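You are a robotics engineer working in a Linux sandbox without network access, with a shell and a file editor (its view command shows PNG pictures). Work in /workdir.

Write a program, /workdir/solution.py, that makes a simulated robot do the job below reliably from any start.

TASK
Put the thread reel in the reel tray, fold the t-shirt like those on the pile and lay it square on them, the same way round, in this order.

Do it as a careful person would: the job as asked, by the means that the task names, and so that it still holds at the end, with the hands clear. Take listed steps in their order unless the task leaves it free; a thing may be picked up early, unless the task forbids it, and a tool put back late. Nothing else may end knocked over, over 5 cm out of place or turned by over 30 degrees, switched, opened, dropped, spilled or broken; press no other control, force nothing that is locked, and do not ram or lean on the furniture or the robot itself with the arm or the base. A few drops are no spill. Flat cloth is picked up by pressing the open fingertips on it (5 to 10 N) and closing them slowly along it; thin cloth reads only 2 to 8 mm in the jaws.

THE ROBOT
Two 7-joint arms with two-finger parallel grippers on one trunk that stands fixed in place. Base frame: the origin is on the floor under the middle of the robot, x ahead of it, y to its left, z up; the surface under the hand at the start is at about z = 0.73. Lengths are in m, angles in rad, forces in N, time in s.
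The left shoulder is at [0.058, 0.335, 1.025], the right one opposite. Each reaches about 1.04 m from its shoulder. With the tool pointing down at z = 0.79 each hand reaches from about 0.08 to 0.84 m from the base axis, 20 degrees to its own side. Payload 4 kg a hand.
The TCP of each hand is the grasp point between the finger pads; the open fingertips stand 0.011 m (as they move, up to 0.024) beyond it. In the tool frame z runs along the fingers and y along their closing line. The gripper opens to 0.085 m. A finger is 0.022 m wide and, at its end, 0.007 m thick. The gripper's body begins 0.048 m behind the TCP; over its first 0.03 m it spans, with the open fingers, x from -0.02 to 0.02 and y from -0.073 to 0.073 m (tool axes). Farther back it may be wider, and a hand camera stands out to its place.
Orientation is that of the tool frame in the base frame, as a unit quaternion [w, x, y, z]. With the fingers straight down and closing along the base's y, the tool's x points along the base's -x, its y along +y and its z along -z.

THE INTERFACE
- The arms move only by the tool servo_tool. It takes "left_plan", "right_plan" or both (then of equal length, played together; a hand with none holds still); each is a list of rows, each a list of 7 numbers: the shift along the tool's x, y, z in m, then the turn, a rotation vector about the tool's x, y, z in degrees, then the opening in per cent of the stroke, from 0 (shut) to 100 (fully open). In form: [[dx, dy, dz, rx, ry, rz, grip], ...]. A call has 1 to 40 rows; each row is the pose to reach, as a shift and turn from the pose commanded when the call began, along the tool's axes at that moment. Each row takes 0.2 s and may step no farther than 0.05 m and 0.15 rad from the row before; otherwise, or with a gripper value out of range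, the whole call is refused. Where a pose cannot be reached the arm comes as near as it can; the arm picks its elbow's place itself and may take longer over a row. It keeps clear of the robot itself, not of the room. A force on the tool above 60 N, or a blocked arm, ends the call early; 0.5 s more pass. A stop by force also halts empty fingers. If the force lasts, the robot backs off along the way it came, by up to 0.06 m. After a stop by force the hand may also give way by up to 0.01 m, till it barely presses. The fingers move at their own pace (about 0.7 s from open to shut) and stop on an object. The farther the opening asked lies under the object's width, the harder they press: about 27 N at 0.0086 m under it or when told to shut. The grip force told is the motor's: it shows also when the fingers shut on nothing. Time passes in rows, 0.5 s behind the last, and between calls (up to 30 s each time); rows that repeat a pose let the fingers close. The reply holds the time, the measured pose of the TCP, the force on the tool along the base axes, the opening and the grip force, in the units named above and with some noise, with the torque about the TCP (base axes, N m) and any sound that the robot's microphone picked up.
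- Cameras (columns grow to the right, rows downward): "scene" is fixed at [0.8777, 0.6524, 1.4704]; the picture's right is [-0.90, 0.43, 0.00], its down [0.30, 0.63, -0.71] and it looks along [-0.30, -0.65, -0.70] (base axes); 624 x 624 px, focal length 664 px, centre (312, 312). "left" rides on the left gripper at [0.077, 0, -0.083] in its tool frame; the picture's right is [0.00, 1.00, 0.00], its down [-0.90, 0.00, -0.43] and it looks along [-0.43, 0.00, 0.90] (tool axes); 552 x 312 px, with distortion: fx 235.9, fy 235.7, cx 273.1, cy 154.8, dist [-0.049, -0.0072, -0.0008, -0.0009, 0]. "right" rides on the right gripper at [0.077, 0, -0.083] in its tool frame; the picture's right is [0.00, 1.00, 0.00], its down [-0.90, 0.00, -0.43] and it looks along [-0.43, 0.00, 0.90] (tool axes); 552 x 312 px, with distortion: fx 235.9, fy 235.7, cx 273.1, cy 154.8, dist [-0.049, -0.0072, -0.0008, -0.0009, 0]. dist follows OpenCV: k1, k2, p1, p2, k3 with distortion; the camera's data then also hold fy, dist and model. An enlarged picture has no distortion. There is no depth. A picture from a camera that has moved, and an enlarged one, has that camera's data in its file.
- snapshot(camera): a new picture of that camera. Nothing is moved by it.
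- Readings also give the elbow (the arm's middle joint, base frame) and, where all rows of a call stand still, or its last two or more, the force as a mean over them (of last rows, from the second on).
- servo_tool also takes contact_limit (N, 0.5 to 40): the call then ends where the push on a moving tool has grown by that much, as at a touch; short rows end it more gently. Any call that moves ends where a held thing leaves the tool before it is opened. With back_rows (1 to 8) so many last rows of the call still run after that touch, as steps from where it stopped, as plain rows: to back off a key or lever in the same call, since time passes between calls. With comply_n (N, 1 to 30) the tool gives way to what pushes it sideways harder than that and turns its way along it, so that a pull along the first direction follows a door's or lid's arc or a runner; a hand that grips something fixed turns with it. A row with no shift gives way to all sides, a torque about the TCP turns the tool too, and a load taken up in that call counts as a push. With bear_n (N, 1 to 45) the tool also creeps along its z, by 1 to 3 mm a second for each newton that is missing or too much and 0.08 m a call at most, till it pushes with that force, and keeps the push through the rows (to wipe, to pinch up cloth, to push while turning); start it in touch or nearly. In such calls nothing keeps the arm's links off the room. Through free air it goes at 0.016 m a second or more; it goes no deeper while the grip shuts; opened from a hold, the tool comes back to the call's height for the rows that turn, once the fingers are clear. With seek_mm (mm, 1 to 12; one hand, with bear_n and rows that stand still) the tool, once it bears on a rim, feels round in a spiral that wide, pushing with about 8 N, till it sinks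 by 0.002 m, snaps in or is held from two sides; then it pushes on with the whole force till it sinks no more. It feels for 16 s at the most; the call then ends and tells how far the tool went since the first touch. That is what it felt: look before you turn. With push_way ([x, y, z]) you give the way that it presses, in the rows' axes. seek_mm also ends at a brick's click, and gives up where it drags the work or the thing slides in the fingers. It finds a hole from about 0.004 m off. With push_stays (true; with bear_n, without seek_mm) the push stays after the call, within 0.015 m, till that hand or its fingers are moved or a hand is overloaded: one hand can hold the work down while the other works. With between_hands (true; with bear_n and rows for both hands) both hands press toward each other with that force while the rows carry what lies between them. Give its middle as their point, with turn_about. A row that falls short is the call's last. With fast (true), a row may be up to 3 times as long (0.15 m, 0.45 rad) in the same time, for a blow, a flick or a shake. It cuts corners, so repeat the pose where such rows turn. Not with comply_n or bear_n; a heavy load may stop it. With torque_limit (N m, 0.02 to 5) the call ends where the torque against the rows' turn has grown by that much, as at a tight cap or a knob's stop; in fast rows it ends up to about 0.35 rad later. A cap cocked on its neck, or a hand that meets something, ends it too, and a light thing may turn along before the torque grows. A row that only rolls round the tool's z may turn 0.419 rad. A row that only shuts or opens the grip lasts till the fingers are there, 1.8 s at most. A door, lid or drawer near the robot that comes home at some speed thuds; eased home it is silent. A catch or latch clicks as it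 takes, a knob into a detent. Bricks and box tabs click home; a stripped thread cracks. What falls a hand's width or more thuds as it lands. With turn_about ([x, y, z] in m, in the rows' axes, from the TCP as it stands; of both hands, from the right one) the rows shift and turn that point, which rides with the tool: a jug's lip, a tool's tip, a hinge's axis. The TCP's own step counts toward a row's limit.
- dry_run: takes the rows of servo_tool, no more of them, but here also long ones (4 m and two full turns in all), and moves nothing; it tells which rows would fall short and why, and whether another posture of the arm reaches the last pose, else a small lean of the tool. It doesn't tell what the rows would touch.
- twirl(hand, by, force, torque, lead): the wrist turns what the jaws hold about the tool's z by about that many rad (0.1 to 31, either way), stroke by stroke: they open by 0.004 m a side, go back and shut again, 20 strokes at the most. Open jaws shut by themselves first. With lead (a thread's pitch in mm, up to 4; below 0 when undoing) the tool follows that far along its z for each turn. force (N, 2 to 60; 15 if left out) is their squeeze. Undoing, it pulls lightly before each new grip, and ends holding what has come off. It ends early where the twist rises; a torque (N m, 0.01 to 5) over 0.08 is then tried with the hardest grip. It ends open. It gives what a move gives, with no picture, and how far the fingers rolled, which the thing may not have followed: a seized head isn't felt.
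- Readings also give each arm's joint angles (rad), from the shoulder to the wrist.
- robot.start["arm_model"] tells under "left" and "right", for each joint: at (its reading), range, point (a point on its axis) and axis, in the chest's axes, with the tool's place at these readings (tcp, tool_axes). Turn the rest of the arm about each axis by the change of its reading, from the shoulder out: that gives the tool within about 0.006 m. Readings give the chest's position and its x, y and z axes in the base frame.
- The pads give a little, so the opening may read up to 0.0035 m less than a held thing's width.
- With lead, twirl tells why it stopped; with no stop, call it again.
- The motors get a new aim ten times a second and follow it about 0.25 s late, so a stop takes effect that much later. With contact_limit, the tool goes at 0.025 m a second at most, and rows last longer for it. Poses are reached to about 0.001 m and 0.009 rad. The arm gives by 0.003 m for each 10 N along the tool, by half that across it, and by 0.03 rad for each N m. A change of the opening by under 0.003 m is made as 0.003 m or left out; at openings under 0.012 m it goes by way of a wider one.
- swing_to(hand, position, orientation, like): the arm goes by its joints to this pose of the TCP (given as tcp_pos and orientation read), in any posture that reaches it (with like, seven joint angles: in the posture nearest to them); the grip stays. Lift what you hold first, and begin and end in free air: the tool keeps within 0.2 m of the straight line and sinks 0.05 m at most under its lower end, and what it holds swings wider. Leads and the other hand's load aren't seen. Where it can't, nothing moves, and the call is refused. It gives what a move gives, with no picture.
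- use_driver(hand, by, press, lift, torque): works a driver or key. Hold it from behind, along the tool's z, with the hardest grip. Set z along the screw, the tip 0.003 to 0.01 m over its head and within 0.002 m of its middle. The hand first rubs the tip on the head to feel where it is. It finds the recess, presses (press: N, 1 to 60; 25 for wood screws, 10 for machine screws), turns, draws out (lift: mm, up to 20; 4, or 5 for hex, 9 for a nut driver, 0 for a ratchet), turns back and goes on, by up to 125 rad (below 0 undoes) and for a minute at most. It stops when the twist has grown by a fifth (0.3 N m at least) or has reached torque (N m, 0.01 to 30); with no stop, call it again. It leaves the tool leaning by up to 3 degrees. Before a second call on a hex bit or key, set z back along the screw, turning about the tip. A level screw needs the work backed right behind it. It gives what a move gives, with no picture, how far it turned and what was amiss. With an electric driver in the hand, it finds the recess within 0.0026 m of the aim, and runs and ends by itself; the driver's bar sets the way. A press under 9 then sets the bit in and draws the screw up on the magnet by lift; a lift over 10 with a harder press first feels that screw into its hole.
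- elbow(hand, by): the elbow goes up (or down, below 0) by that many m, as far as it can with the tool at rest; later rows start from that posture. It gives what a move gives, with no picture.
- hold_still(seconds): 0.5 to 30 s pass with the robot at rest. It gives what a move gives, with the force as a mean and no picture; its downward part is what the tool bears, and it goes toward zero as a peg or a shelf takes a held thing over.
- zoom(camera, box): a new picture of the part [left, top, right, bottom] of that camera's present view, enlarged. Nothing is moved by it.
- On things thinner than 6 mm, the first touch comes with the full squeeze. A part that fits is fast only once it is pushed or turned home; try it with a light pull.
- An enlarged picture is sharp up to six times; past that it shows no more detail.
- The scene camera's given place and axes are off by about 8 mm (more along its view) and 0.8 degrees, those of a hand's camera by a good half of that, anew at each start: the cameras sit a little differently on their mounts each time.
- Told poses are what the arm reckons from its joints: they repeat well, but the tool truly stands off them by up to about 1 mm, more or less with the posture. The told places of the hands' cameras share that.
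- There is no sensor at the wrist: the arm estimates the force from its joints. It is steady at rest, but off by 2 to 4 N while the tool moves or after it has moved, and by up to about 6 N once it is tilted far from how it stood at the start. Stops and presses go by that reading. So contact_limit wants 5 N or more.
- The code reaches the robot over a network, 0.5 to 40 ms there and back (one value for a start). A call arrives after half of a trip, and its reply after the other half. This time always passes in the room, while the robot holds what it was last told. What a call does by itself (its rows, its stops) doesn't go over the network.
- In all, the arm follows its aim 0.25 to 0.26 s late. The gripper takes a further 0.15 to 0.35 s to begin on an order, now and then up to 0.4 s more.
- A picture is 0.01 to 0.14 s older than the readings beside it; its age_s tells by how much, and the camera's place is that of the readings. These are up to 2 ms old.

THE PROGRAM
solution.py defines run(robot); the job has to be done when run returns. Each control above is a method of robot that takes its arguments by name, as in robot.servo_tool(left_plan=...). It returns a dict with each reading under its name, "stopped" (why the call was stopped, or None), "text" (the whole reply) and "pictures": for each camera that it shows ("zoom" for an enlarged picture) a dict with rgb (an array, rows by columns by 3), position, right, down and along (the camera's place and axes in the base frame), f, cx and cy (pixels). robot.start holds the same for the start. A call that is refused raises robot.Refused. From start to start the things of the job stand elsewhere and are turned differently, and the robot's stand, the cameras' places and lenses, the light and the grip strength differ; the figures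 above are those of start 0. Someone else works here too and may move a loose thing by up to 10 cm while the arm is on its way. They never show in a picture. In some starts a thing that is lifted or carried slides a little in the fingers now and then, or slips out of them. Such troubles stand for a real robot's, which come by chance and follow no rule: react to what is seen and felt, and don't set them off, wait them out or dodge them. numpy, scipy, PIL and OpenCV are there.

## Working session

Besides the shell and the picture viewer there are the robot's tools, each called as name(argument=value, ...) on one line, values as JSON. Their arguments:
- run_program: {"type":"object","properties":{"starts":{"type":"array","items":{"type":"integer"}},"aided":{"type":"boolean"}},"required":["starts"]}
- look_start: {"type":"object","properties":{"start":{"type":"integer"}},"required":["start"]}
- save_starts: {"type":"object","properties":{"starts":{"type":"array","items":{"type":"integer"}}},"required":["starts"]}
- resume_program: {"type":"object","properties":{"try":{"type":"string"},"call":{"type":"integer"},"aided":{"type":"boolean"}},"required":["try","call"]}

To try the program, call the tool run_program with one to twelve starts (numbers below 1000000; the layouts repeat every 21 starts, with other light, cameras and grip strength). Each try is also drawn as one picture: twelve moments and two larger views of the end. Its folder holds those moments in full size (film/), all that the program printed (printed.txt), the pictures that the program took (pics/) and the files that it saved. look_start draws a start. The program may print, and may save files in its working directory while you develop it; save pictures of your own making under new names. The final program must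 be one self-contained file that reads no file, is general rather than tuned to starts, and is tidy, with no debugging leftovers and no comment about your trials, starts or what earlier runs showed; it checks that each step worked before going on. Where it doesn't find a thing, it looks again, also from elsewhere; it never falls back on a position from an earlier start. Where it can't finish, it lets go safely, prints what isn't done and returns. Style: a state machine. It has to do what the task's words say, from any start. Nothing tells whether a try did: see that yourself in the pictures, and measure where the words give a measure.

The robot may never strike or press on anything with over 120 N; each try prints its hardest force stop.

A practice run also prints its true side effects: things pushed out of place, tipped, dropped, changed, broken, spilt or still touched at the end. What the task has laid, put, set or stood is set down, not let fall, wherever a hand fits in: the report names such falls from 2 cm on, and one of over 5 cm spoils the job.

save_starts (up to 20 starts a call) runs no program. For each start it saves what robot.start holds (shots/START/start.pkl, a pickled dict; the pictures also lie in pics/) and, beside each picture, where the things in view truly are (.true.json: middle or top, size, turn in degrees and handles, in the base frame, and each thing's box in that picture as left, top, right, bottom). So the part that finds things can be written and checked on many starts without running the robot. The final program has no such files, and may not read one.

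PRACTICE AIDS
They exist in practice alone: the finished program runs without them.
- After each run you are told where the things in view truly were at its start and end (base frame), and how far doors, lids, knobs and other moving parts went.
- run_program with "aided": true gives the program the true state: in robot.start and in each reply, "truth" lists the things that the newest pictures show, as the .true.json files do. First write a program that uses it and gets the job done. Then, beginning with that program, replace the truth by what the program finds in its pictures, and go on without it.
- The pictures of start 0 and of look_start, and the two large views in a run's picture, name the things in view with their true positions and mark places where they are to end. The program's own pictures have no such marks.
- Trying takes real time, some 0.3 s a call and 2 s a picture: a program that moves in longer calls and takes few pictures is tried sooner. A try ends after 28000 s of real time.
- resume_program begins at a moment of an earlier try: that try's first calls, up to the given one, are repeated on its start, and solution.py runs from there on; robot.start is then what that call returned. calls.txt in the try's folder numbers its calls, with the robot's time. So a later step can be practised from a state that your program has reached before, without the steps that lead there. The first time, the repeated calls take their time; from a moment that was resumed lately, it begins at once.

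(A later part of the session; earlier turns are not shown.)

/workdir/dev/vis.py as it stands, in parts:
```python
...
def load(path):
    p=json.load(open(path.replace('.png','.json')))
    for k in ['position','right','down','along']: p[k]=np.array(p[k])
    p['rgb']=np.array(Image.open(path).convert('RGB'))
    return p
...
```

```bash
cd /workdir/dev; cat p3_job.py; cat log.py; cat dev.sh mk.sh last.py
```

```text
# ---------------------------------------------------------------- the job

CLEAR = TABLE + 0.11              # fingertips this high pass over everything
REEL_REACH = 0.9
CARRY = 0.06
HELD_CLOTH = 0.0006


class State(Enum):
    SURVEY = auto()
    FIND_REEL = auto()
    GRASP_REEL = auto()
    PLACE_REEL = auto()
    CHECK_REEL = auto()
    CHECK_SIDES = auto()
    FOLD_SIDE = auto()
    FOLD_HEM = auto()
    CHECK_PACKET = auto()
    TURN_PACKET = auto()
    LAY_PACKET = auto()
    CHECK_PILE = auto()
    DONE = auto()


@dataclass(frozen=True, eq=False)
class Pinch:
    """A grip on cloth: one fingertip holds it down at `pin` while the other comes in along `inward`."""
    pin: np.ndarray
    inward: np.ndarray
    yaw: float
    lean: np.ndarray
    opening: float

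    def pose(self, opening, height):
        """The hand at this opening, with its lower fingertip this high above the pin."""
        pose = Pose(self.pin, self.yaw, self.lean, opening)
        across, closing, fingers = pose.rotation().T
        shift = -closing * np.sign(closing @ self.inward) * opening / 2
        shift[2] = height + abs(closing[2]) * (opening / 2 + 0.007) + abs(across[2]) * 0.011
        return pose.shifted(shift + fingers * 1.7 * opening ** 2)       # open fingers are shorter


def reach(hand, xy):
    return np.linalg.norm(np.asarray(xy)[:2] - SHOULDER[hand][:2])


def nearer_hand(xy):
    return min(HANDS, key=lambda hand: reach(hand, xy))


def reel_pose(hand, xy, height, lean, opening):
    """The hand leaning away from its shoulder, with its grasp point this high above a place."""
    outward = bearing(point(xy, 0) - SHOULDER[hand])
    pose = Pose(point(xy, TABLE + height), outward + 180 * SIDE[hand], direction(outward) * lean, opening)
    return pose.shifted(pose.rotation()[:, 2] * TCP_TO_TIP)


def abreast(hand, frame, u, height, pitch, yaw):
    """One of two shut hands that hold an edge of the strip side by side, their wrists leaning apart."""
    lean = pitch * direction(frame.heading) - 9 * SIDE[hand] * direction(frame.heading + 90)
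    return Pose(frame.at(u, 0.052 * SIDE[hand], height), frame.heading + yaw * SIDE[hand], lean, 0.0)


class Job:
    def __init__(self, robot):
        self.robot = robot
        self.arms = Arms(robot)
        self.visits = Counter()
        self.mount = {hand: np.zeros(6) for hand in HANDS}
        self.shirt = self.pile = self.packet = None
        self.reel = self.tray = None
        self.upright = True
        self.carrier = self.relay = self.lean = None
        self.folded = set()
        self.side = None
        self.turned = False

    # ------------------------------------------------------------ looking

    def view(self, hand, reply=None):
        picture = (reply or self.robot.snapshot(camera=hand))["pictures"][hand]
        return View(picture, hand, (*self.arms.measured(hand), self.arms.opening(hand)), self.mount[hand])

    def park(self, hand):
        pose = looking_down(hand, np.array([0.45, 0.37 * SIDE[hand], TABLE + 0.38]))
        if np.linalg.norm(self.arms.pose[hand].tip - pose.tip) > 0.01:
            self.arms.rise(HANDS, CLEAR)
            self.arms.move({hand: [pose]})

    def look(self, hand, xy, height):
        """A picture from straight above a place."""
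        self.park(OTHER[hand])
        self.arms.rise([hand], CLEAR)
        self.arms.move({hand: [looking_down(hand, point(xy, TABLE + height))]}, rest=1)
        return self.view(hand)

    def note_reel(self, view):
        """Books the reel's place if the view shows it."""
        for upright, finder in ((True, find_upright_reel), (False, find_lying_reel)):
            place = finder(view)
            if place is not None:
                self.reel, self.upright = place, upright
                return True
        return False

    def measure(self, finder, xy, name):
        """The whole blob of a thing near a place, seen from above it by the right hand."""
        for height in (0.3, 0.42, 0.3, 0.42):
            blob = finder(self.look("right", xy - [0.07 if height < 0.4 else 0.09, 0], height))
            if blob and blob.whole and np.linalg.norm(blob.centre - xy) < 0.03:
                return blob
            xy = blob.centre if blob else xy + [0.05, 0]
        raise Mishap(f"the {name} was not found")

    # ------------------------------------------------------------ survey

    def survey(self):
        """Finds everything, and learns from the shirt's outline how the hands' cameras sit."""
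        again = self.visits[State.SURVEY] - 1
        views = [self.view(hand, None if again else self.robot.start) for hand in HANDS]
        self.arms.rise(HANDS, CLEAR)
        place = {hand: [0.58 + 0.07 * again * (-1) ** again, 0.21 * SIDE[hand]] for hand in HANDS}
        self.arms.move({hand: [looking_down(hand, point(place[hand], TABLE + 0.42))] for hand in HANDS}, rest=1)
        views += [self.view(hand) for hand in HANDS]
        shirt, _, share = fit_shape(views, shirt_shape(), calibrate=True)
        if share < 0.85:
            raise Mishap("no flat shirt was made out")
        self.shirt = shirt
        self.mount = {view.hand: view.mount for view in views}
        for view in views:
            self.note_reel(view)
            tray, pile = find_tray(view), find_pile(view)
            if tray and (tray.whole or self.tray is None):
                self.tray = tray.centre
            if pile and (pile.whole or self.pile is None):
                self.pile = fit_box(pile)
        if self.tray is None or self.pile is None:
            raise Mishap("the tray or the pile was not found")
        return State.FIND_REEL if self.reel is None else State.GRASP_REEL

    # ------------------------------------------------------------ the reel

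    def find_reel(self):
        places = [] if self.reel is None else [self.reel - [0.06, 0]]
        places += [np.array([x, y]) for y in (0.3, 0.0, -0.28) for x in (0.42, 0.68)]
        for place in places:
            if self.note_reel(self.look(nearer_hand(place), place, 0.36)):
                return State.CHECK_REEL if np.linalg.norm(self.reel - self.tray) < 0.06 else State.GRASP_REEL
        raise Mishap("the reel was not found")

    def grasp_height(self):
        return 0.034 if self.upright else 0.028

    def plan_trip(self):
        """Picks the hand and its lean. Where no hand reaches both ends, the reel changes hands on the table."""
        self.carrier = min(HANDS, key=lambda hand: max(reach(hand, self.reel), reach(hand, self.tray)))
        self.relay = None
        if max(reach(self.carrier, self.reel), reach(self.carrier, self.tray)) > REEL_REACH:
            self.carrier = nearer_hand(self.reel)
            self.relay = self.shirt.at(0.11, 0.2 * SIDE[self.carrier])[:2]
        ends = [self.reel, self.tray if self.relay is None else self.relay]
        self.lean = 38.0
        for end in sorted(ends, key=lambda end: reach(self.carrier, end)):
            pose = reel_pose(self.carrier, end, self.grasp_height(), self.lean, STROKE)
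            self.lean = np.linalg.norm(pose.within_reach(self.carrier).lean)

    def over_reel(self, xy, lift, opening):
        return reel_pose(self.carrier, xy, self.grasp_height() + lift, self.lean, opening)

    def holds_reel(self):
        return 0.02 < self.arms.opening(self.carrier) < 0.056

    def grasp_reel(self):
        arms = self.arms
        for _ in range(4):
            self.plan_trip()
            hand, aimed = self.carrier, self.reel
            self.park(OTHER[hand])
            arms.move({hand: [self.over_reel(aimed, 0.11, STROKE), self.over_reel(aimed, 0.06, STROKE)]}, rest=1)
            if not self.note_reel(self.view(hand)):
                return State.FIND_REEL
            if np.linalg.norm(self.reel - aimed) < 0.012:
                break
        else:
            raise Mishap("the reel's place is not steady")
        arms.move({hand: [self.over_reel(self.reel, lift, 0.07) for lift in (0.04, 0.0)]}, step=0.015)
        arms.set_opening([hand], 0.018, rest=2)
        if not self.holds_reel():
            raise Mishap("the fingers missed the reel")
        arms.move({hand: [self.over_reel(self.reel, CARRY, 0.018)]}, step=0.02)
        return State.PLACE_REEL

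    def sight_tray(self):
        """Carries the reel up to the tray, and measures the tray from there."""
        hand = self.carrier
        for lift in (CARRY, CARRY, 0.14, 0.14, 0.22):
            outward = direction(bearing(point(self.tray, 0) - SHOULDER[hand]))[:2]
            self.arms.move({hand: [self.over_reel(self.tray - (0.06 + lift) * outward, lift, 0.018)]},
                           step=0.03, rest=1)
            tray = find_tray(self.view(hand))
            if tray:
                self.tray = tray.centre
                if tray.whole:
                    return
        raise Mishap("the tray was not found")

    def place_reel(self):
        arms, hand = self.arms, self.carrier
        if self.relay is None:
            self.sight_tray()
        place = self.tray if self.relay is None else self.relay
        arms.move({hand: [self.over_reel(place, lift, 0.018) for lift in (CARRY, 0.03)]}, step=0.03)
        self.reel = place
        if not self.holds_reel():
            raise Mishap("the reel slipped from the fingers")
        low = self.over_reel(place, -0.006, 0.018)
        for _ in range(3):                      # a touch high up is believed only when it is felt again
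            before = arms.pose[hand].tip[2]
            arms.move({hand: [low]}, step=0.004, contact_limit=6)
            if min(before - arms.pose[hand].tip[2] + 0.012, arms.pose[hand].tip[2] - low.tip[2]) < 0.016:
                break
        arms.set_opening([hand], arms.opening(hand) + 0.02, rest=2)
        arms.rise([hand], CLEAR)
        return State.CHECK_REEL if self.relay is None else State.GRASP_REEL

    def check_reel(self):
        tray = self.measure(find_tray, self.tray, "tray")
        self.tray = tray.centre
        if not self.note_reel(tray.view):
            return State.FIND_REEL
        inside = np.abs(fit_box(tray).frame.local(self.reel)).max() < 0.04
        return State.CHECK_SIDES if inside else State.GRASP_REEL

    # ------------------------------------------------------------ the shirt

    def pinch(self, pinches, force=6.0, thickness=0.004):
        """Presses the open fingertips on the cloth and shuts them slowly along it."""
        arms = self.arms
        arms.move({hand: [grip.pose(grip.opening, height) for height in (0.07, 0.035, 0.008)]
                   for hand, grip in pinches.items()})
        bearing_down = {"bear_n": force}
        if len(pinches) == 1:
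            (hand,) = pinches
            bearing_down["push_way"] = (arms.aim[hand][1].T @ -UP).tolist()
        arms.play({hand: [arms.pose[hand]] * 7 for hand in pinches}, **bearing_down)
        rows = {}
        for hand, grip in pinches.items():
            start = grip.pose(grip.opening, 0).tip
            openings = [*np.linspace(grip.opening, 0, 9)[1:], 0, 0]
            rows[hand] = [replace(arms.pose[hand].shifted(grip.pose(max(opening, thickness), 0).tip - start),
                                  opening=opening) for opening in openings]
        arms.play(rows, **bearing_down)
        self.check_hold(pinches)

    def check_hold(self, hands):
        if min(self.arms.opening(hand) for hand in hands) < HELD_CLOTH:
            raise Mishap("a hand has no cloth in its fingers")

    def let_go(self, hands, opening, stroke):
        """Opens a little and strokes the pinched edge flat on the way out."""
        arms = self.arms
        arms.set_opening(hands, opening, rest=0)
        arms.move({hand: [arms.pose[hand].shifted(stroke), arms.pose[hand].shifted(stroke + 0.03 * UP)]
                   for hand in hands}, step=0.012)
        arms.rise(hands, CLEAR)

    def check_sides(self):
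        middle = self.shirt.at(0.11, 0)[:2]
        view = self.look(nearer_hand(middle), middle, 0.43)
        self.shirt, blobs, share = fit_shape([view], shirt_shape(self.folded))
        edge = self.shirt.local(np.vstack([blob.edge() for blob in blobs]))
        self.debug = dict(share=share, edge=edge)
        for self.side in (-1, 1):
            if self.side not in self.folded:
                return State.FOLD_SIDE
        return State.FOLD_HEM

    def fold_side(self):
        """One hand takes the sleeve, the other the hem's corner, and they turn the side over together."""
        shirt, side = self.shirt, self.side
        far = "left" if side > 0 else "right"
        pins = {far: (0.257, 0.194), OTHER[far]: (0.016, 0.1165)}
        lines = {far: half_width(0.257) + 0.007, OTHER[far]: half_width(0.016) + (-0.003 if self.folded else 0.002)}
        inward = direction(shirt.heading - 90 * side)
        yaw = {hand: shirt.heading + 180 * SIDE[hand] for hand in HANDS}
        self.pinch({hand: Pinch(shirt.at(u, side * v), inward, yaw[hand], 3 * inward, 0.032)
                    for hand, (u, v) in pins.items()})

        def on_arc(hand, angle):
            u, v = pins[hand]
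            along, up = (v - lines[hand]) * direction(angle)[:2]
            lean = -20 * np.clip((angle - 60) / 120, 0, 1) * inward
            return Pose(shirt.at(u, side * (lines[hand] + along), max(0.004 + 0.85 * up, 0.016)), yaw[hand], lean, 0.0)

        self.arms.move({hand: [on_arc(hand, angle) for angle in (15, 45, 70, 90, 110, 135, 160, 180)]
                        for hand in pins}, step=0.02)
        self.folded.add(side)
        self.let_go(pins, 0.016, 0.028 * inward)
        return State.CHECK_SIDES

    def come_abreast(self, frame, pitch, yaw, opening):
        """Brings the hands side by side above a frame's origin, turning them while they are far apart."""
        self.arms.move({hand: [replace(abreast(hand, frame, 0, 0.16, pitch, yaw), opening=opening)
                               .shifted(0.1 * direction(90 * SIDE[hand]))] for hand in HANDS})

    def fold_hem(self):
        """Both hands take the hem, draw the shirt within easy reach and lay the hem at the neck."""
        start, span = self.shirt.moved(0.02), 0.285
        ahead = direction(start.heading)
        self.come_abreast(start, 4, 240, 0.036)
        poses = {hand: abreast(hand, start, 0, 0.006, 4, 240) for hand in HANDS}
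        self.pinch({hand: Pinch(pose.tip, ahead, pose.yaw, pose.lean, 0.036) for hand, pose in poses.items()})
        draw = np.clip(start.x - 0.3, 0.02, 0.12)
        self.arms.move({hand: [abreast(hand, start, u, 0.02, 0, 240) for u in (0, -draw)] for hand in HANDS},
                       step=0.015)

        def on_arc(hand, angle):
            along, up = span / 2 * direction(angle)[:2]
            pitch = -20 * np.clip((angle - 60) / 120, 0, 1)
            return abreast(hand, start, span / 2 - along - draw, max(0.85 * up, 0.024), pitch, 240)

        self.arms.move({hand: [on_arc(hand, angle) for angle in (25, 50, 70, 90, 110, 130, 150, 165, 180)]
                        for hand in HANDS}, step=0.02)
        self.packet = Box(self.shirt.moved(0.27 - draw), 0.17, 0.16)
        self.let_go(HANDS, 0.018, 0.025 * ahead + 0.004 * UP)
        return State.CHECK_PACKET

    def check_packet(self):
        """Measures the packet. Its frame points from the fold to the collar."""
        if self.turned:
            self.pile = fit_box(self.measure(find_pile, self.pile.centre, "pile"))
        near = self.packet.centre
        blob = self.measure(lambda view: find_packet(view, near), near, "folded shirt")
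        self.packet = fit_box(blob, self.packet.frame.heading)
        return State.LAY_PACKET if self.turned else State.TURN_PACKET

    def turn_packet(self):
        """Presses two fingertips on the packet and slides it half round, so that its fold lies far."""
        arms, hand, start = self.arms, "right", self.packet.frame
        goal = Frame(max(0.5, self.shirt.x + 0.09), max(0.0, self.pile.frame.y + 0.235), -180.0)

        def pressing(frame, height):
            return Pose(frame.at(0.03 - self.packet.length / 2, 0, height), frame.heading, 0 * UP, STROKE)

        arms.move({hand: [pressing(start, 0.11)]}, turn=8)
        arms.move({hand: [pressing(start, 0.0)]})
        arms.play({hand: [arms.pose[hand]] * 5}, bear_n=4)
        height = arms.pose[hand].tip[2] - TABLE
        steps = int(np.hypot(goal.x - start.x, goal.y - start.y) / 0.012) + 2
        frames = [Frame(x, y, start.heading) for x, y in np.linspace([start.x, start.y], [goal.x, goal.y], steps)]
        frames += [replace(goal, heading=heading) for heading in np.linspace(start.heading, goal.heading - 7, 27)]
        arms.play({hand: [pressing(frame, height) for frame in frames]}, bear_n=4)
        self.packet, self.turned = replace(self.packet, frame=goal), True
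        arms.rise([hand], CLEAR)
        return State.CHECK_PACKET

    def lay_packet(self):
        """Lifts the packet by its fold till it hangs, and lays it on the pile from the far edge back."""
        arms, hang = self.arms, 0.15
        fold = self.packet.frame.moved(0.026 - self.packet.length / 2)
        fold = replace(fold, heading=wrapped(fold.heading + 180))
        self.come_abreast(fold, -15, 255, 0.045)
        poses = {hand: abreast(hand, fold, 0, 0, -15, 255) for hand in HANDS}
        self.pinch({hand: Pinch(pose.tip, -direction(fold.heading), pose.yaw, pose.lean, 0.045)
                    for hand, pose in poses.items()}, thickness=0.007)

        def lifted(hand, angle):
            along, up = direction(angle)[:2]
            return abreast(hand, fold, 0.1 * (along - 1), 0.006 + (hang + 0.01) * up, angle / 3 - 15, 255)

        arms.move({hand: [lifted(hand, angle) for angle in (10, 30, 50, 70, 90)]
                   + [abreast(hand, fold, -0.1, hang + 0.065, 20, 250)] for hand in HANDS}, step=0.02)
        self.check_hold(HANDS)
        pile, far, near = self.pile.frame, 0.085, -0.066
        arms.move({hand: [abreast(hand, pile, far, hang + 0.065, 28, 240)] for hand in HANDS}, step=0.02, rest=2)
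        self.check_hold(HANDS)

        def laid(hand, angle):
            up, along = direction(angle)[:2]
            return abreast(hand, pile, far + (near - far) * along, 0.064 + (hang - 0.022) * up, 28, 240)

        arms.move({hand: [laid(hand, angle) for angle in range(0, 91, 15)] for hand in HANDS}, step=0.015)
        self.let_go(HANDS, 0.025, -0.025 * direction(pile.heading) + 0.004 * UP)
        return State.CHECK_PILE

    def check_pile(self):
        view = self.look("right", self.pile.centre - [0.04, 0], 0.36)
        blob = next(blob for blob in view.blobs(view.cloth(), 0.05))
        self.debug = dict(edge=self.pile.frame.local(blob.edge()), box=fit_box(blob))
        return State.DONE

    # ------------------------------------------------------------ the state machine

    def run(self, state=State.SURVEY):
        while state is not State.DONE:
            self.visits[state] += 1
            try:
                state = getattr(self, state.name.lower())()
            except Mishap as mishap:
                print("Not done:", state.name, mishap)
                return


def run(robot):
    Job(robot).run()


# ======== dev logger
import pickle as _pk, base64 as _b64
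np.set_printoptions(precision=3,suppress=True,linewidth=200)
ZOOM=set(); RESUME=None; SCENE=None
class Spy:
    def __init__(s,r):
        s.r=r; s.start=r.start; s.Refused=r.Refused; s.n=0; s.state=''; s.job=None; s.last=r.start
        s.scene=SCENE or {k:v for k,v in r.start['pictures']['scene'].items() if k!='rgb'}
    def truth(s,L,names=('yellow t-shirt',)):
        for t in L.get('truth',[]):
            if t['name'] in names and 'own_corners' in t: print('      T own',[c for c in t['own_corners']],'neck',t['neck'],'top',t['top_z'],'corners',[c[:2] for c in t['corners']],{k:v for k,v in t.items() if k not in('own_corners','neck','corners','top_z','name','centre','box')})
    def zoomat(s,c,half):
        pic={k:np.array(v) for k,v in s.scene.items()}
        d=np.array(c)-pic['position']; z=d@pic['along']
        u=pic['cx']+pic['f']*(d@pic['right'])/z; v=pic['cy']+pic['f']*(d@pic['down'])/z; r=min(311,half*pic['f']/z)
        u=np.clip(u,r,624-r); v=np.clip(v,r,624-r); s.n+=1
        s.truth(s.r.zoom(camera='scene',box=[int(u-r),int(v-r),int(u+r),int(v+r)]))
    def servo_tool(s,**kw):
        s.last=L=s.r.servo_tool(**kw); s.n+=1
        hs=[h for h in HANDS if h+'_plan' in kw]; out=[]
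        for h in hs:
            p,R=s.job.arms.aim[h]; w,x,y,z=L[h+'_orientation']; Rm=Rotation.from_quat([x,y,z,w]).as_matrix(); tip=np.array(L[h+'_tcp_pos'])+Rm[:,2]*0.024
            out.append(f"| {h[0]} {tip} e{np.linalg.norm(L[h+'_tcp_pos']-p)*1000:.0f}/{np.degrees(Rotation.from_matrix(Rm.T@R).magnitude()):.0f} F{L[h+'_contact_force'][2]:.0f} o{L[h+'_opening']*1000:.1f} q3,7 {L[h+'_joint angles'][2]:.1f},{L[h+'_joint angles'][6]:.1f}")
        print(f"[{s.n}] t={L['clock']:.0f} n{len(kw[hs[0]+'_plan'])}",*[k for k in kw if 'plan' not in k][:1],L['stopped'] or '',*[l[:160] for l in L['text'].split('\n') if not l.startswith(('left_','right_','clock','chest','left joints','right joints'))],*out)
        tips=[np.array(L[h+'_tcp_pos']) for h in hs]
        if s.state in ZOOM and min(t[2] for t in tips)<(1.0 if s.state=='lay_packet' else 0.83) and len(kw[hs[0]+'_plan'])>7:
            c=np.mean(tips,0); c[2]=(c[2]+0.73)/2; s.zoomat(c,0.17 if len(hs)>1 else 0.15)
        return L
    def snapshot(s,**kw):
        L=s.r.snapshot(**kw); s.n+=1; print(f'[{s.n}] snap',kw['camera'])
        if s.state.startswith('check'): s.truth(L)
        if s.state=='check_pile': s.zoomat([*s.job.pile.centre,0.77],0.14)
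        return L
    def __getattr__(s,k):
        def f(**kw):
            s.n+=1; print(f'[{s.n}]',k); return getattr(s.r,k)(**kw)
        return f
def _wrap(name):
    f=getattr(Job,name)
    def g(j):
        j.robot.state=name; print('==',name,'after call',j.robot.n)
        d={k:v for k,v in j.__dict__.items() if k not in('robot','arms','visits','debug')}
        enc=lambda v: ('F',v.x,v.y,v.heading) if isinstance(v,Frame) else ('B',enc(v.frame),v.length,v.width) if isinstance(v,Box) else v
        _pk.dump((name,{k:enc(v) for k,v in d.items()},{h:(p.tip,p.yaw,p.lean,p.opening) for h,p in j.arms.pose.items()},j.robot.scene),open(f'state_{j.robot.n:03d}_{name}.pkl','wb'))
        try: r=f(j)
        except Mishap as m: print('   MISHAP',m); raise
        fr=lambda F: f'({F.x:.3f},{F.y:.3f},{F.heading:.1f})'
        bx=lambda b: f'{fr(b.frame)} {b.length:.3f}x{b.width:.3f}'
        if name=='survey': print('   shirt',fr(j.shirt),'pile',bx(j.pile),'tray',j.tray,'reel',j.reel,j.upright)
        if name in('grasp_reel','check_reel'): print('   reel',j.reel,j.upright,'tray',j.tray,j.carrier,j.lean,j.relay)
        if name=='check_packet': print('   packet',bx(j.packet),'pile',bx(j.pile))
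        if name=='check_pile': print('   top',bx(j.debug['box']),'extent',j.debug['edge'].min(0),j.debug['edge'].max(0))
        if name=='check_sides':
            e=j.debug['edge']; print('   shirt',fr(j.shirt),'share',round(j.debug['share'],2),'u',e[:,0].min().round(3),e[:,0].max().round(3))
            for sg in(1,-1): print('     side',sg,[int(1000*np.max(sg*e[(e[:,0]>a)&(e[:,0]<a+.04),1],initial=0)) for a in np.arange(0,.33,.04)])
        return r
    setattr(Job,name,g)
for _s in State:
    if _s is not State.DONE: _wrap(_s.name.lower())
def run(robot):
    global SCENE
    if RESUME: name,d,poses,SCENE=_pk.loads(_b64.b64decode(RESUME))
    spy=Spy(robot); j=Job(spy); spy.job=j
    if not RESUME:
        j.run(); print('-'*2600); return
    dec=lambda v: Frame(*v[1:]) if isinstance(v,tuple) and v[:1]==('F',) else Box(dec(v[1]),*v[2:]) if isinstance(v,tuple) and v[:1]==('B',) else v
    j.__dict__.update({k:dec(v) for k,v in d.items()})
    for h in HANDS: j.arms._adopt_reading(h,Pose(*poses[h]))
    j.run(State[name.upper()]); print('-'*2600)
#!/bin/bash
# dev.sh "zoomstates" [statefile] [extra.py]
cd /workdir/dev; cat p1_motion.py p2_vision.py p3_job.py $3 log.py > /workdir/solution.py
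echo "ZOOM=set('$1'.split(','))" >> /workdir/solution.py
[ -n "$2" ] && echo "RESUME='$(base64 -w0 $2)'" >> /workdir/solution.py
python3 -m py_compile /workdir/solution.py; date
#!/bin/bash
cd /workdir/dev; cat "$@" > /workdir/solution.py; python3 -m py_compile /workdir/solution.py; date
import sys,glob
from PIL import Image, ImageDraw
# last.py run1,run2 nhand nzoom : last hand pics and last zooms of each run, a row each
runs=sys.argv[1].split(','); nh=int(sys.argv[2]); nz=int(sys.argv[3]); H=312
rows=[]
for r in runs:
    d=glob.glob(f'/workdir/runs/{r}')[0]
    hs=sorted(glob.glob(d+'/pics/*left.png')+glob.glob(d+'/pics/*right.png')); zs=sorted(glob.glob(d+'/pics/*zoom.png'))
    row=[]
    for f in (hs[-nh:] if nh else [])+(zs[-nz:] if nz else []):
        im=Image.open(f).convert('RGB'); im=im.crop((150,0,402,230)).resize((342,H),Image.LANCZOS) if 'zoom' not in f else im.resize((H,H),Image.LANCZOS)
        ImageDraw.Draw(im).text((3,3),r+' '+f.split('/')[-1][:-4],fill=(255,0,255)); row.append(im)
    rows.append(row)
W=Image.new('RGB',(max(sum(i.width for i in r) for r in rows),H*len(rows)))
for j,r in enumerate(rows):
    x=0
    for im in r: W.paste(im,(x,j*H)); x+=im.width
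W.save('/workdir/pics/s.jpg',quality=88); print(W.size)
```

```bash
cd /workdir; ls runs; ls runs/011_start10 runs/011_start10/pics; grep -v '^      T' runs/011_start10/printed.txt | cut -c1-260
```

```text
002_start13
003_start13
003_start6
004_start13
005_start13
006_start0
006_start10
006_start11
006_start14
006_start16
006_start18
006_start2
006_start3
006_start7
006_start8
007_start2
008_start2
009_start2
010_start2
011_start10
011_start19
011_start7
runs/011_start10:
calls.txt
film
film.png
pics
printed.txt
solution.py
state_000_survey.pkl
state_003_grasp_reel.pkl
state_009_place_reel.pkl
state_015_check_reel.pkl
state_017_check_sides.pkl
state_019_fold_side.pkl
state_026_check_sides.pkl
state_029_fold_side.pkl
state_036_check_sides.pkl
state_039_fold_hem.pkl
state_051_check_packet.pkl
state_054_turn_packet.pkl
state_059_check_packet.pkl
state_065_lay_packet.pkl
state_080_check_pile.pkl

runs/011_start10/pics:
000_left.json
000_left.png
000_right.json
000_right.png
000_scene.json
000_scene.png
003_left.json
003_left.png
004_right.json
004_right.png
008_right.json
008_right.png
014_right.json
014_right.png
021_right.json
021_right.png
024_right.json
024_right.png
038_right.json
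038_right.png
052_right.json
052_right.png
059_zoom.json
059_zoom.png
061_zoom.json
061_zoom.png
064_zoom.json
064_zoom.png
071_right.json
071_right.png
080_right.json
080_right.png
082_right.json
082_right.png
085_right.json
085_right.png
087_zoom.json
087_zoom.png
092_zoom.json
092_zoom.png
094_zoom.json
094_zoom.png
097_zoom.json
097_zoom.png
099_zoom.json
099_zoom.png
107_right.json
107_right.png
108_zoom.json
108_zoom.png
== survey after call 0
[1] t=6 n27  | l [0.556 0.21  1.02 ] e0/0 F-0 o85.1 q3,7 0.2,-0.4 | r [ 0.556 -0.21   1.02 ] e0/0 F-0 o85.1 q3,7 -0.2,-0.5
[2] snap left
[3] snap right
   shirt (0.439,-0.036,-0.5) pile (0.468,-0.367,-0.4) 0.163x0.151 tray [ 0.734 -0.347] reel [0.559 0.257] True
== grasp_reel after call 3
[4] t=8 n6  | l [0.426 0.37  0.98 ] e0/0 F0 o85.1 q3,7 0.4,0.2
[5] t=12 n16  | r [0.568 0.269 0.805] e1/0 F0 o85.1 q3,7 -0.2,-0.5
[6] snap right
[7] t=14 n5  | r [0.565 0.267 0.745] e1/0 F0 o70.5 q3,7 -0.1,-0.6
[8] t=16 n3  | r [0.565 0.267 0.746] e1/0 F-0 o31.5 q3,7 -0.1,-0.6
[9] t=17 n3  | r [0.565 0.265 0.805] e1/0 F-0 o31.5 q3,7 -0.2,-0.5
   reel [0.556 0.255] True tray [ 0.734 -0.347] right 37.99999999999999 None
== place_reel after call 9
[10] t=22 n22  | r [ 0.629 -0.345  0.805] e0/0 F0 o31.5 q3,7 0.4,-0.7
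[11] snap right
[12] t=23 n6  | r [ 0.752 -0.349  0.776] e2/0 F1 o31.5 q3,7 0.1,-0.8
[13] t=26 n10 contact_limit stopped in row 10 (right hand): the force on the tool changed by as much as was asked; the commanded pose now lies on the row's line, as far along as the tool got stopped in row 10 (right hand): the force on the tool changed by as m
[14] t=28 n3  | r [ 0.75  -0.348  0.749] e1/0 F0 o52.1 q3,7 0.2,-0.8
[15] t=29 n3  | r [ 0.752 -0.349  0.839] e2/0 F0 o52.1 q3,7 -0.1,-0.8
== check_reel after call 15
[16] t=32 n5  | r [ 0.643 -0.35   0.9  ] e2/0 F1 o85.1 q3,7 -0.6,-0.5
[17] snap right
   reel [ 0.739 -0.351] True tray [ 0.737 -0.348] right 37.99999999999999 None
== check_sides after call 17
[18] t=34 n10  | r [ 0.526 -0.037  1.03 ] e1/0 F1 o85.1 q3,7 -0.7,-1.1
[19] snap right
   shirt (0.438,-0.036,-0.5) share 1.0 u 0.0 0.353
     side 1 [111, 0, 133, 133, 178, 202, 214, 189, 109]
     side -1 [112, 0, 133, 133, 177, 202, 213, 186, 109]
== fold_side after call 19
[20] t=38 n17  | l [ 0.452 -0.169  0.737] e1/0 F0 o31.9 q3,7 -0.1,-1.0 | r [ 0.694 -0.249  0.737] e1/0 F1 o31.5 q3,7 -0.6,-0.4
[21] t=40 n7 bear_n  | l [ 0.452 -0.169  0.731] e7/0 F7 o31.9 q3,7 -0.1,-1.0 | r [ 0.695 -0.249  0.73 ] e7/0 F7 o31.9 q3,7 -0.6,-0.4
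[22] t=48 n10 bear_n  | l [ 0.453 -0.156  0.732] e1/0 F6 o2.9 q3,7 -0.1,-1.0 | r [ 0.696 -0.235  0.732] e1/0 F6 o2.5 q3,7 -0.6,-0.4
[23] t=52 n20  | l [ 0.453 -0.064  0.742] e5/0 F1 o2.5 q3,7 -0.4,-0.6 | r [ 0.694 -0.013  0.743] e3/1 F0 o2.5 q3,7 -0.4,-0.8
[24] t=53 n1  | l [ 0.453 -0.064  0.743] e1/0 F1 o16.3 q3,7 -0.4,-0.6 | r [ 0.694 -0.013  0.743] e0/0 F1 o16.3 q3,7 -0.4,-0.8
[25] t=55 n6  | l [ 0.453 -0.035  0.773] e1/0 F1 o16.3 q3,7 -0.4,-0.6 | r [0.694 0.015 0.773] e0/0 F1 o16.3 q3,7 -0.4,-0.9
[26] t=56 n2  | l [ 0.454 -0.035  0.841] e1/0 F-1 o16.3 q3,7 -0.4,-0.6 | r [0.694 0.015 0.839] e1/0 F1 o16.3 q3,7 -0.4,-0.8
== check_sides after call 26
[27] t=59 n11  | l [0.426 0.371 0.981] e1/0 F-2 o85.1 q3,7 -0.1,0.3
[28] t=61 n8  | r [ 0.525 -0.037  1.031] e1/0 F0 o85.1 q3,7 -0.6,-1.1
[29] snap right
   shirt (0.434,-0.040,-0.7) share 1.0 u -0.0 0.352
     side 1 [114, 0, 133, 133, 177, 201, 214, 190, 110]
     side -1 [71, 73, 75, 75, 75, 76, 78, 79, 79]
== fold_side after call 29
[30] t=64 n12  | l [0.694 0.167 0.738] e0/0 F1 o32.5 q3,7 -0.2,-0.3 | r [0.452 0.091 0.737] e1/0 F2 o31.5 q3,7 -0.5,-1.2
[31] t=66 n7 bear_n  | l [0.695 0.167 0.73 ] e7/0 F6 o32.5 q3,7 -0.2,-0.3 | r [0.452 0.091 0.73 ] e7/0 F6 o31.9 q3,7 -0.5,-1.2
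[32] t=73 n10 bear_n  | l [0.695 0.153 0.732] e1/0 F5 o2.5 q3,7 -0.2,-0.3 | r [0.452 0.079 0.732] e2/0 F6 o2.9 q3,7 -0.5,-1.2
[33] t=78 n20  | l [ 0.691 -0.069  0.743] e3/0 F1 o2.5 q3,7 0.0,-0.8 | r [ 0.45  -0.023  0.744] e3/1 F0 o2.5 q3,7 -0.7,-1.0
[34] t=79 n1  | l [ 0.691 -0.069  0.741] e1/0 F0 o16.3 q3,7 0.0,-0.8 | r [ 0.45  -0.024  0.744] e1/0 F1 o16.3 q3,7 -0.7,-1.0
[35] t=81 n6  | l [ 0.69  -0.096  0.771] e2/0 F-1 o16.3 q3,7 0.0,-0.8 | r [ 0.45  -0.051  0.774] e0/0 F-0 o16.3 q3,7 -0.8,-0.9
[36] t=82 n2  | l [ 0.691 -0.097  0.838] e2/1 F-1 o16.3 q3,7 0.0,-0.8 | r [ 0.45  -0.052  0.84 ] e1/0 F0 o16.3 q3,7 -0.9,-0.9
== check_sides after call 36
[37] t=85 n14  | l [0.427 0.37  0.982] e2/0 F0 o85.1 q3,7 0.2,0.2
[38] t=87 n7  | r [ 0.52  -0.042  1.031] e1/0 F0 o85.1 q3,7 -0.7,-1.2
[39] snap right
   shirt (0.431,-0.041,-2.3) share 1.0 u -0.001 0.351
     side 1 [72, 74, 76, 77, 78, 79, 79, 79, 79]
     side -1 [74, 77, 77, 78, 79, 79, 81, 80, 79]
== fold_hem after call 39
[40] t=90 n10  | l [0.454 0.11  0.89 ] e1/0 F-1 o35.9 q3,7 0.0,-1.3 | r [ 0.449 -0.194  0.889] e1/0 F2 o35.5 q3,7 -0.6,-1.5
[41] t=92 n6  | l [0.439 0.02  0.746] e0/0 F-0 o35.9 q3,7 0.0,-1.4 | r [ 0.434 -0.102  0.746] e1/0 F1 o35.5 q3,7 -0.3,-1.9
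[42] t=94 n7 bear_n  | l [0.44  0.017 0.733] e14/1 F8 o36.5 q3,7 0.0,-1.4 | r [ 0.435 -0.1    0.735] e12/0 F1 o35.5 q3,7 -0.3,-1.9
[43] t=101 n10 bear_n  | l [0.453 0.008 0.733] e1/1 F6 o4.0 q3,7 0.0,-1.4 | r [ 0.449 -0.092  0.733] e2/0 F6 o4.0 q3,7 -0.3,-1.9
[45] t=104 n11  | l [0.333 0.016 0.747] e4/0 F-1 o4.0 q3,7 -0.0,-1.5 | r [ 0.33  -0.088  0.748] e2/0 F-0 o4.0 q3,7 -0.3,-2.0
[47] t=109 n23  | l [0.619 0.003 0.754] e1/0 F-0 o3.6 q3,7 0.0,-1.3 | r [ 0.614 -0.1    0.753] e1/0 F2 o4.0 q3,7 -0.5,-1.5
[49] t=110 n1  | l [0.619 0.003 0.754] e1/0 F-0 o17.7 q3,7 0.0,-1.3 | r [ 0.613 -0.101  0.753] e1/0 F1 o18.1 q3,7 -0.5,-1.5
[50] t=112 n6  | l [0.644 0.001 0.788] e1/0 F-1 o17.7 q3,7 0.0,-1.3 | r [ 0.638 -0.102  0.787] e1/0 F0 o18.1 q3,7 -0.5,-1.4
[51] t=113 n2  | l [0.644 0.002 0.84 ] e1/1 F-1 o17.7 q3,7 0.0,-1.3 | r [ 0.639 -0.102  0.839] e1/0 F-1 o18.1 q3,7 -0.5,-1.5
== check_packet after call 51
[52] t=116 n12  | l [0.427 0.369 0.982] e2/1 F-1 o84.7 q3,7 0.2,0.2
[53] t=119 n13  | r [ 0.488 -0.047  0.9  ] e1/0 F0 o85.1 q3,7 -0.5,-1.5
[54] snap right
   packet (0.570,-0.053,-0.9) 0.160x0.157 pile (0.468,-0.367,-0.4) 0.163x0.151
== turn_packet after call 54
[55] t=124 n23  | r [ 0.519 -0.052  0.84 ] e1/0 F2 o85.1 q3,7 -1.2,1.9
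[56] t=125 n3  | r [ 0.519 -0.052  0.729] e1/0 F2 o85.1 q3,7 -1.1,1.8
[57] t=126 n5 bear_n  | r [ 0.519 -0.052  0.728] e2/0 F3 o85.1 q3,7 -1.1,1.8
[58] t=134 n34 bear_n  | r [ 0.572 -0.004  0.726] e3/0 F4 o85.7 q3,7 -0.4,-1.0
[59] t=135 n3  | r [ 0.571 -0.005  0.839] e2/0 F-2 o85.1 q3,7 -0.4,-0.9
== check_packet after call 59
[60] t=139 n12  | r [ 0.375 -0.367  0.901] e0/1 F1 o85.1 q3,7 -0.5,0.4
[61] snap right
[62] t=140 n5  | r [ 0.359 -0.37   1.021] e1/0 F1 o85.1 q3,7 -0.3,0.6
[63] snap right
[64] t=143 n11  | r [0.428 0.    0.899] e1/0 F1 o85.1 q3,7 -2.0,-0.4
[65] snap right
   packet (0.519,-0.004,-182.9) 0.168x0.156 pile (0.469,-0.370,-1.9) 0.165x0.152
== lay_packet after call 65
[66] t=146 n13  | l [0.581 0.143 0.89 ] e2/0 F0 o44.8 q3,7 0.2,-1.4 | r [ 0.575 -0.159  0.889] e1/0 F0 o44.8 q3,7 -2.1,-1.1
[68] t=148 n6  | l [0.6   0.036 0.743] e1/0 F-0 o44.8 q3,7 0.2,-1.5 | r [ 0.596 -0.054  0.742] e1/0 F2 o44.8 q3,7 -2.3,-1.3
[69] t=150 n7 bear_n  | l [0.599 0.036 0.735] e8/1 F5 o45.2 q3,7 0.2,-1.5 | r [ 0.594 -0.052  0.736] e7/0 F6 o45.2 q3,7 -2.2,-1.2
[70] t=157 n10 bear_n  | l [0.582 0.039 0.739] e5/0 F6 o8.4 q3,7 0.2,-1.5 | r [ 0.578 -0.055  0.738] e4/0 F7 o8.4 q3,7 -2.2,-1.2
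[72] t=161 n16  | l [0.479 0.05  0.942] e4/0 F-1 o6.8 q3,7 0.3,-1.7 | r [ 0.472 -0.053  0.939] e6/0 F2 o7.2 q3,7 -1.8,-1.1
[74] t=166 n21  | l [ 0.555 -0.321  0.944] e2/0 F-0 o6.8 q3,7 0.4,-2.0 | r [ 0.552 -0.423  0.946] e2/0 F0 o7.2 q3,7 -2.0,0.2
[76] t=170 n20  | l [ 0.404 -0.316  0.794] e1/0 F1 o6.8 q3,7 0.5,-2.3 | r [ 0.401 -0.419  0.796] e2/0 F2 o7.2 q3,7 -2.0,1.0
[78] t=173 n1  | l [ 0.403 -0.317  0.794] e2/1 F-0 o24.9 q3,7 0.5,-2.3 | r [ 0.4   -0.418  0.795] e3/0 F1 o25.3 q3,7 -2.0,1.0
[79] t=176 n6  | l [ 0.382 -0.311  0.826] e4/0 F0 o24.9 q3,7 -0.1,-2.7 | r [ 0.377 -0.421  0.83 ] e3/0 F2 o25.3 q3,7 -1.9,0.9
[80] t=179 n1  | l [ 0.381 -0.311  0.84 ] e1/0 F0 o24.9 q3,7 -0.9,-3.0 | r [ 0.377 -0.42   0.841] e2/0 F1 o25.3 q3,7 -1.8,0.9
== check_pile after call 80
[81] t=184 n18  | l [0.426 0.369 0.982] e2/0 F0 o84.7 q3,7 -2.1,-1.1
[82] t=186 n11  | r [ 0.405 -0.372  0.962] e3/0 F1 o85.1 q3,7 -1.1,1.1
[83] snap right
   top (0.458,-0.373,-5.5) 0.179x0.167 extent [-0.106 -0.09 ] [0.089 0.084]
.
.
.
.
.
.
.
.
.
.
.
.
.
.
.
.
.
.
.
.
.
.
.
.
.
.
.
.
.
.
.
.
.
.
.
.
.
.
.
.
```

```bash
cd /workdir; python3 dev/last.py 011_start10,011_start19 1 4
```

```text
(1590, 624)
```

View /workdir/pics/s.jpg

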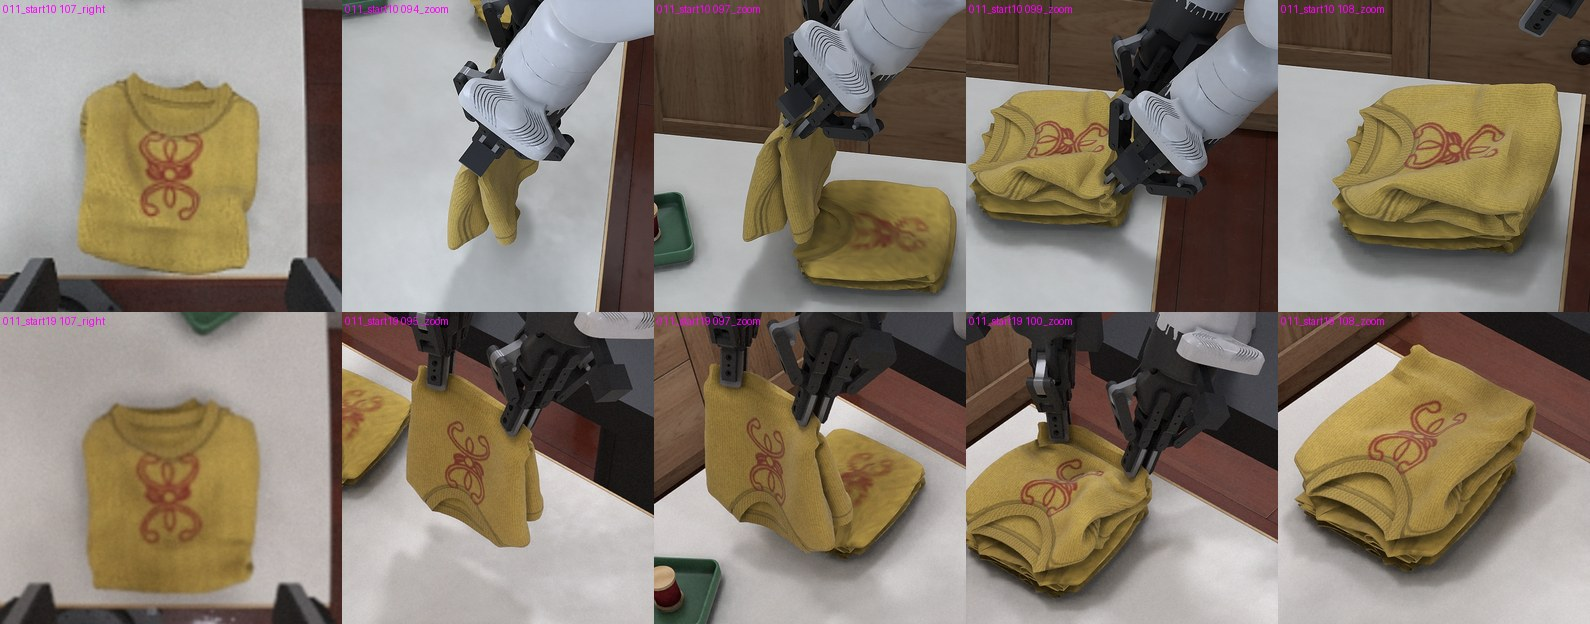

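View /workdir/runs/011_start10/film.png

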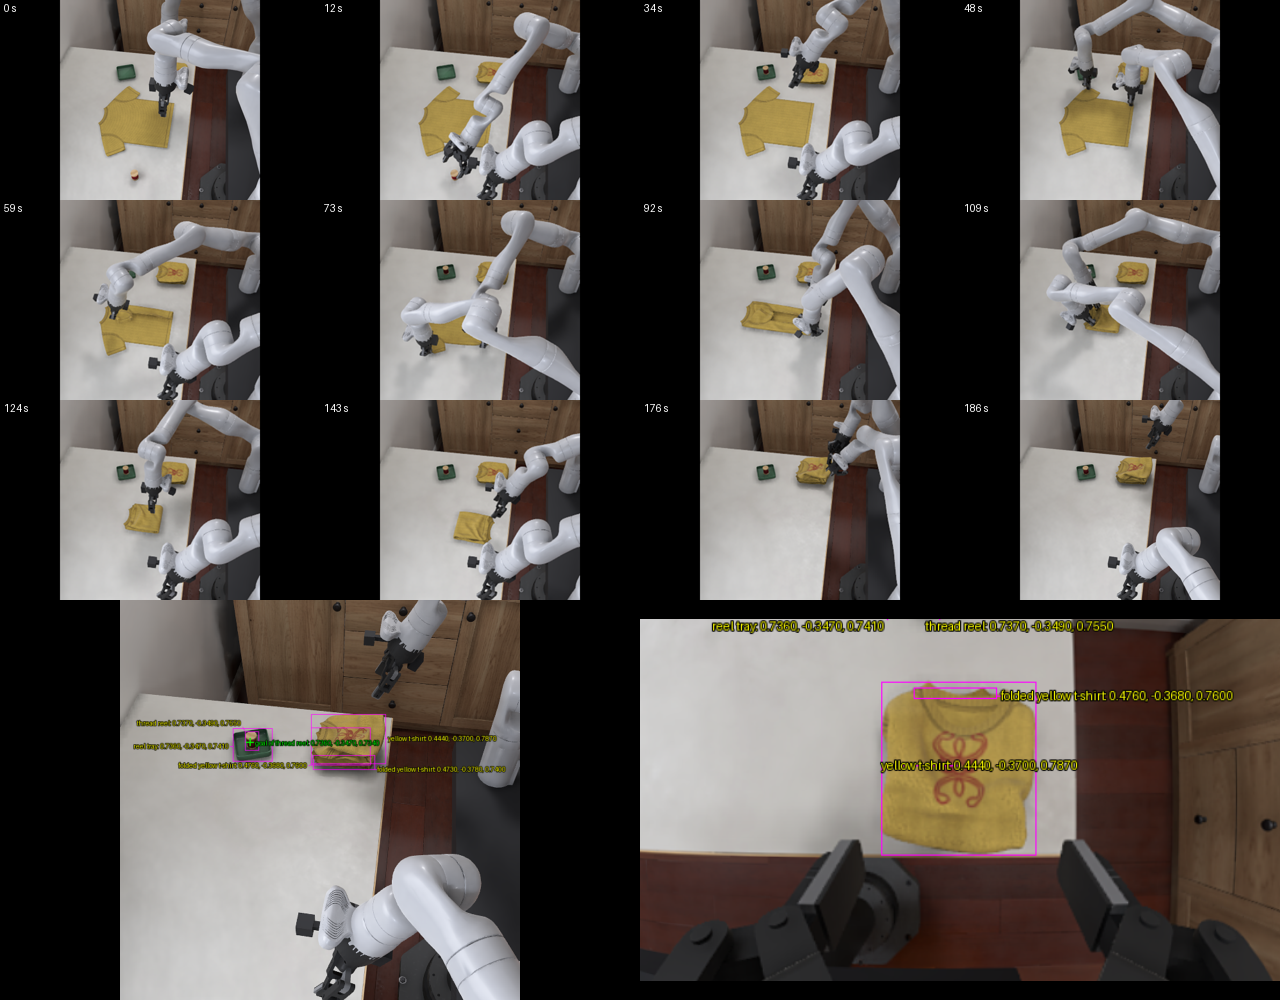

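```bash
cd /workdir; grep '^      T' runs/011_start10/printed.txt | tail -4 | cut -c1-900; grep '^      T' runs/011_start19/printed.txt | tail -2 | cut -c1-900; ls shots | head -30; cat shots/10/pics/000_scene.true.json | python3 -c "
import json,sys
for t in json.load(sys.stdin) if True else []: print(t)" 2>&1 | cut -c1-900
```

```text
      T own [[0.56, -0.323, 0.797], [0.549, -0.412, 0.805], [0.55, -0.352, 0.832], [0.564, -0.375, 0.831]] neck [0.595, -0.376, 0.788] top 0.964 corners [[0.609, -0.29], [0.537, -0.302], [0.533, -0.445], [0.59, -0.462]] {'lies_open': 0.12}
      T own [[0.517, -0.317, 0.781], [0.484, -0.41, 0.774], [0.466, -0.349, 0.777], [0.487, -0.37, 0.782]] neck [0.547, -0.383, 0.772] top 0.818 corners [[0.546, -0.305], [0.4, -0.294], [0.394, -0.442], [0.529, -0.46]] {'lies_open': 0.29}
      T own [[0.516, -0.316, 0.781], [0.484, -0.41, 0.774], [0.466, -0.349, 0.777], [0.487, -0.37, 0.783]] neck [0.546, -0.383, 0.772] top 0.819 corners [[0.544, -0.304], [0.392, -0.29], [0.375, -0.437], [0.528, -0.46]] {'lies_open': 0.31}
      T own [[0.516, -0.316, 0.781], [0.484, -0.41, 0.774], [0.466, -0.349, 0.777], [0.487, -0.37, 0.783]] neck [0.546, -0.383, 0.772] top 0.819 corners [[0.544, -0.304], [0.392, -0.29], [0.375, -0.437], [0.528, -0.46]] {'lies_open': 0.31}
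      T own [[0.47, -0.195, 0.78], [0.471, -0.291, 0.774], [0.432, -0.23, 0.783], [0.44, -0.262, 0.781]] neck [0.504, -0.24, 0.772] top 0.816 corners [[0.495, -0.328], [0.488, -0.164], [0.337, -0.176], [0.347, -0.321]] {'lies_open': 0.3}
      T own [[0.47, -0.195, 0.78], [0.471, -0.291, 0.774], [0.432, -0.23, 0.783], [0.44, -0.262, 0.781]] neck [0.504, -0.24, 0.772] top 0.816 corners [[0.495, -0.328], [0.488, -0.164], [0.337, -0.176], [0.347, -0.321]] {'lies_open': 0.3}
0
1
10
11
12
13
14
15
16
17
18
19
2
3
4
5
6
7
8
9
time_s
things
```

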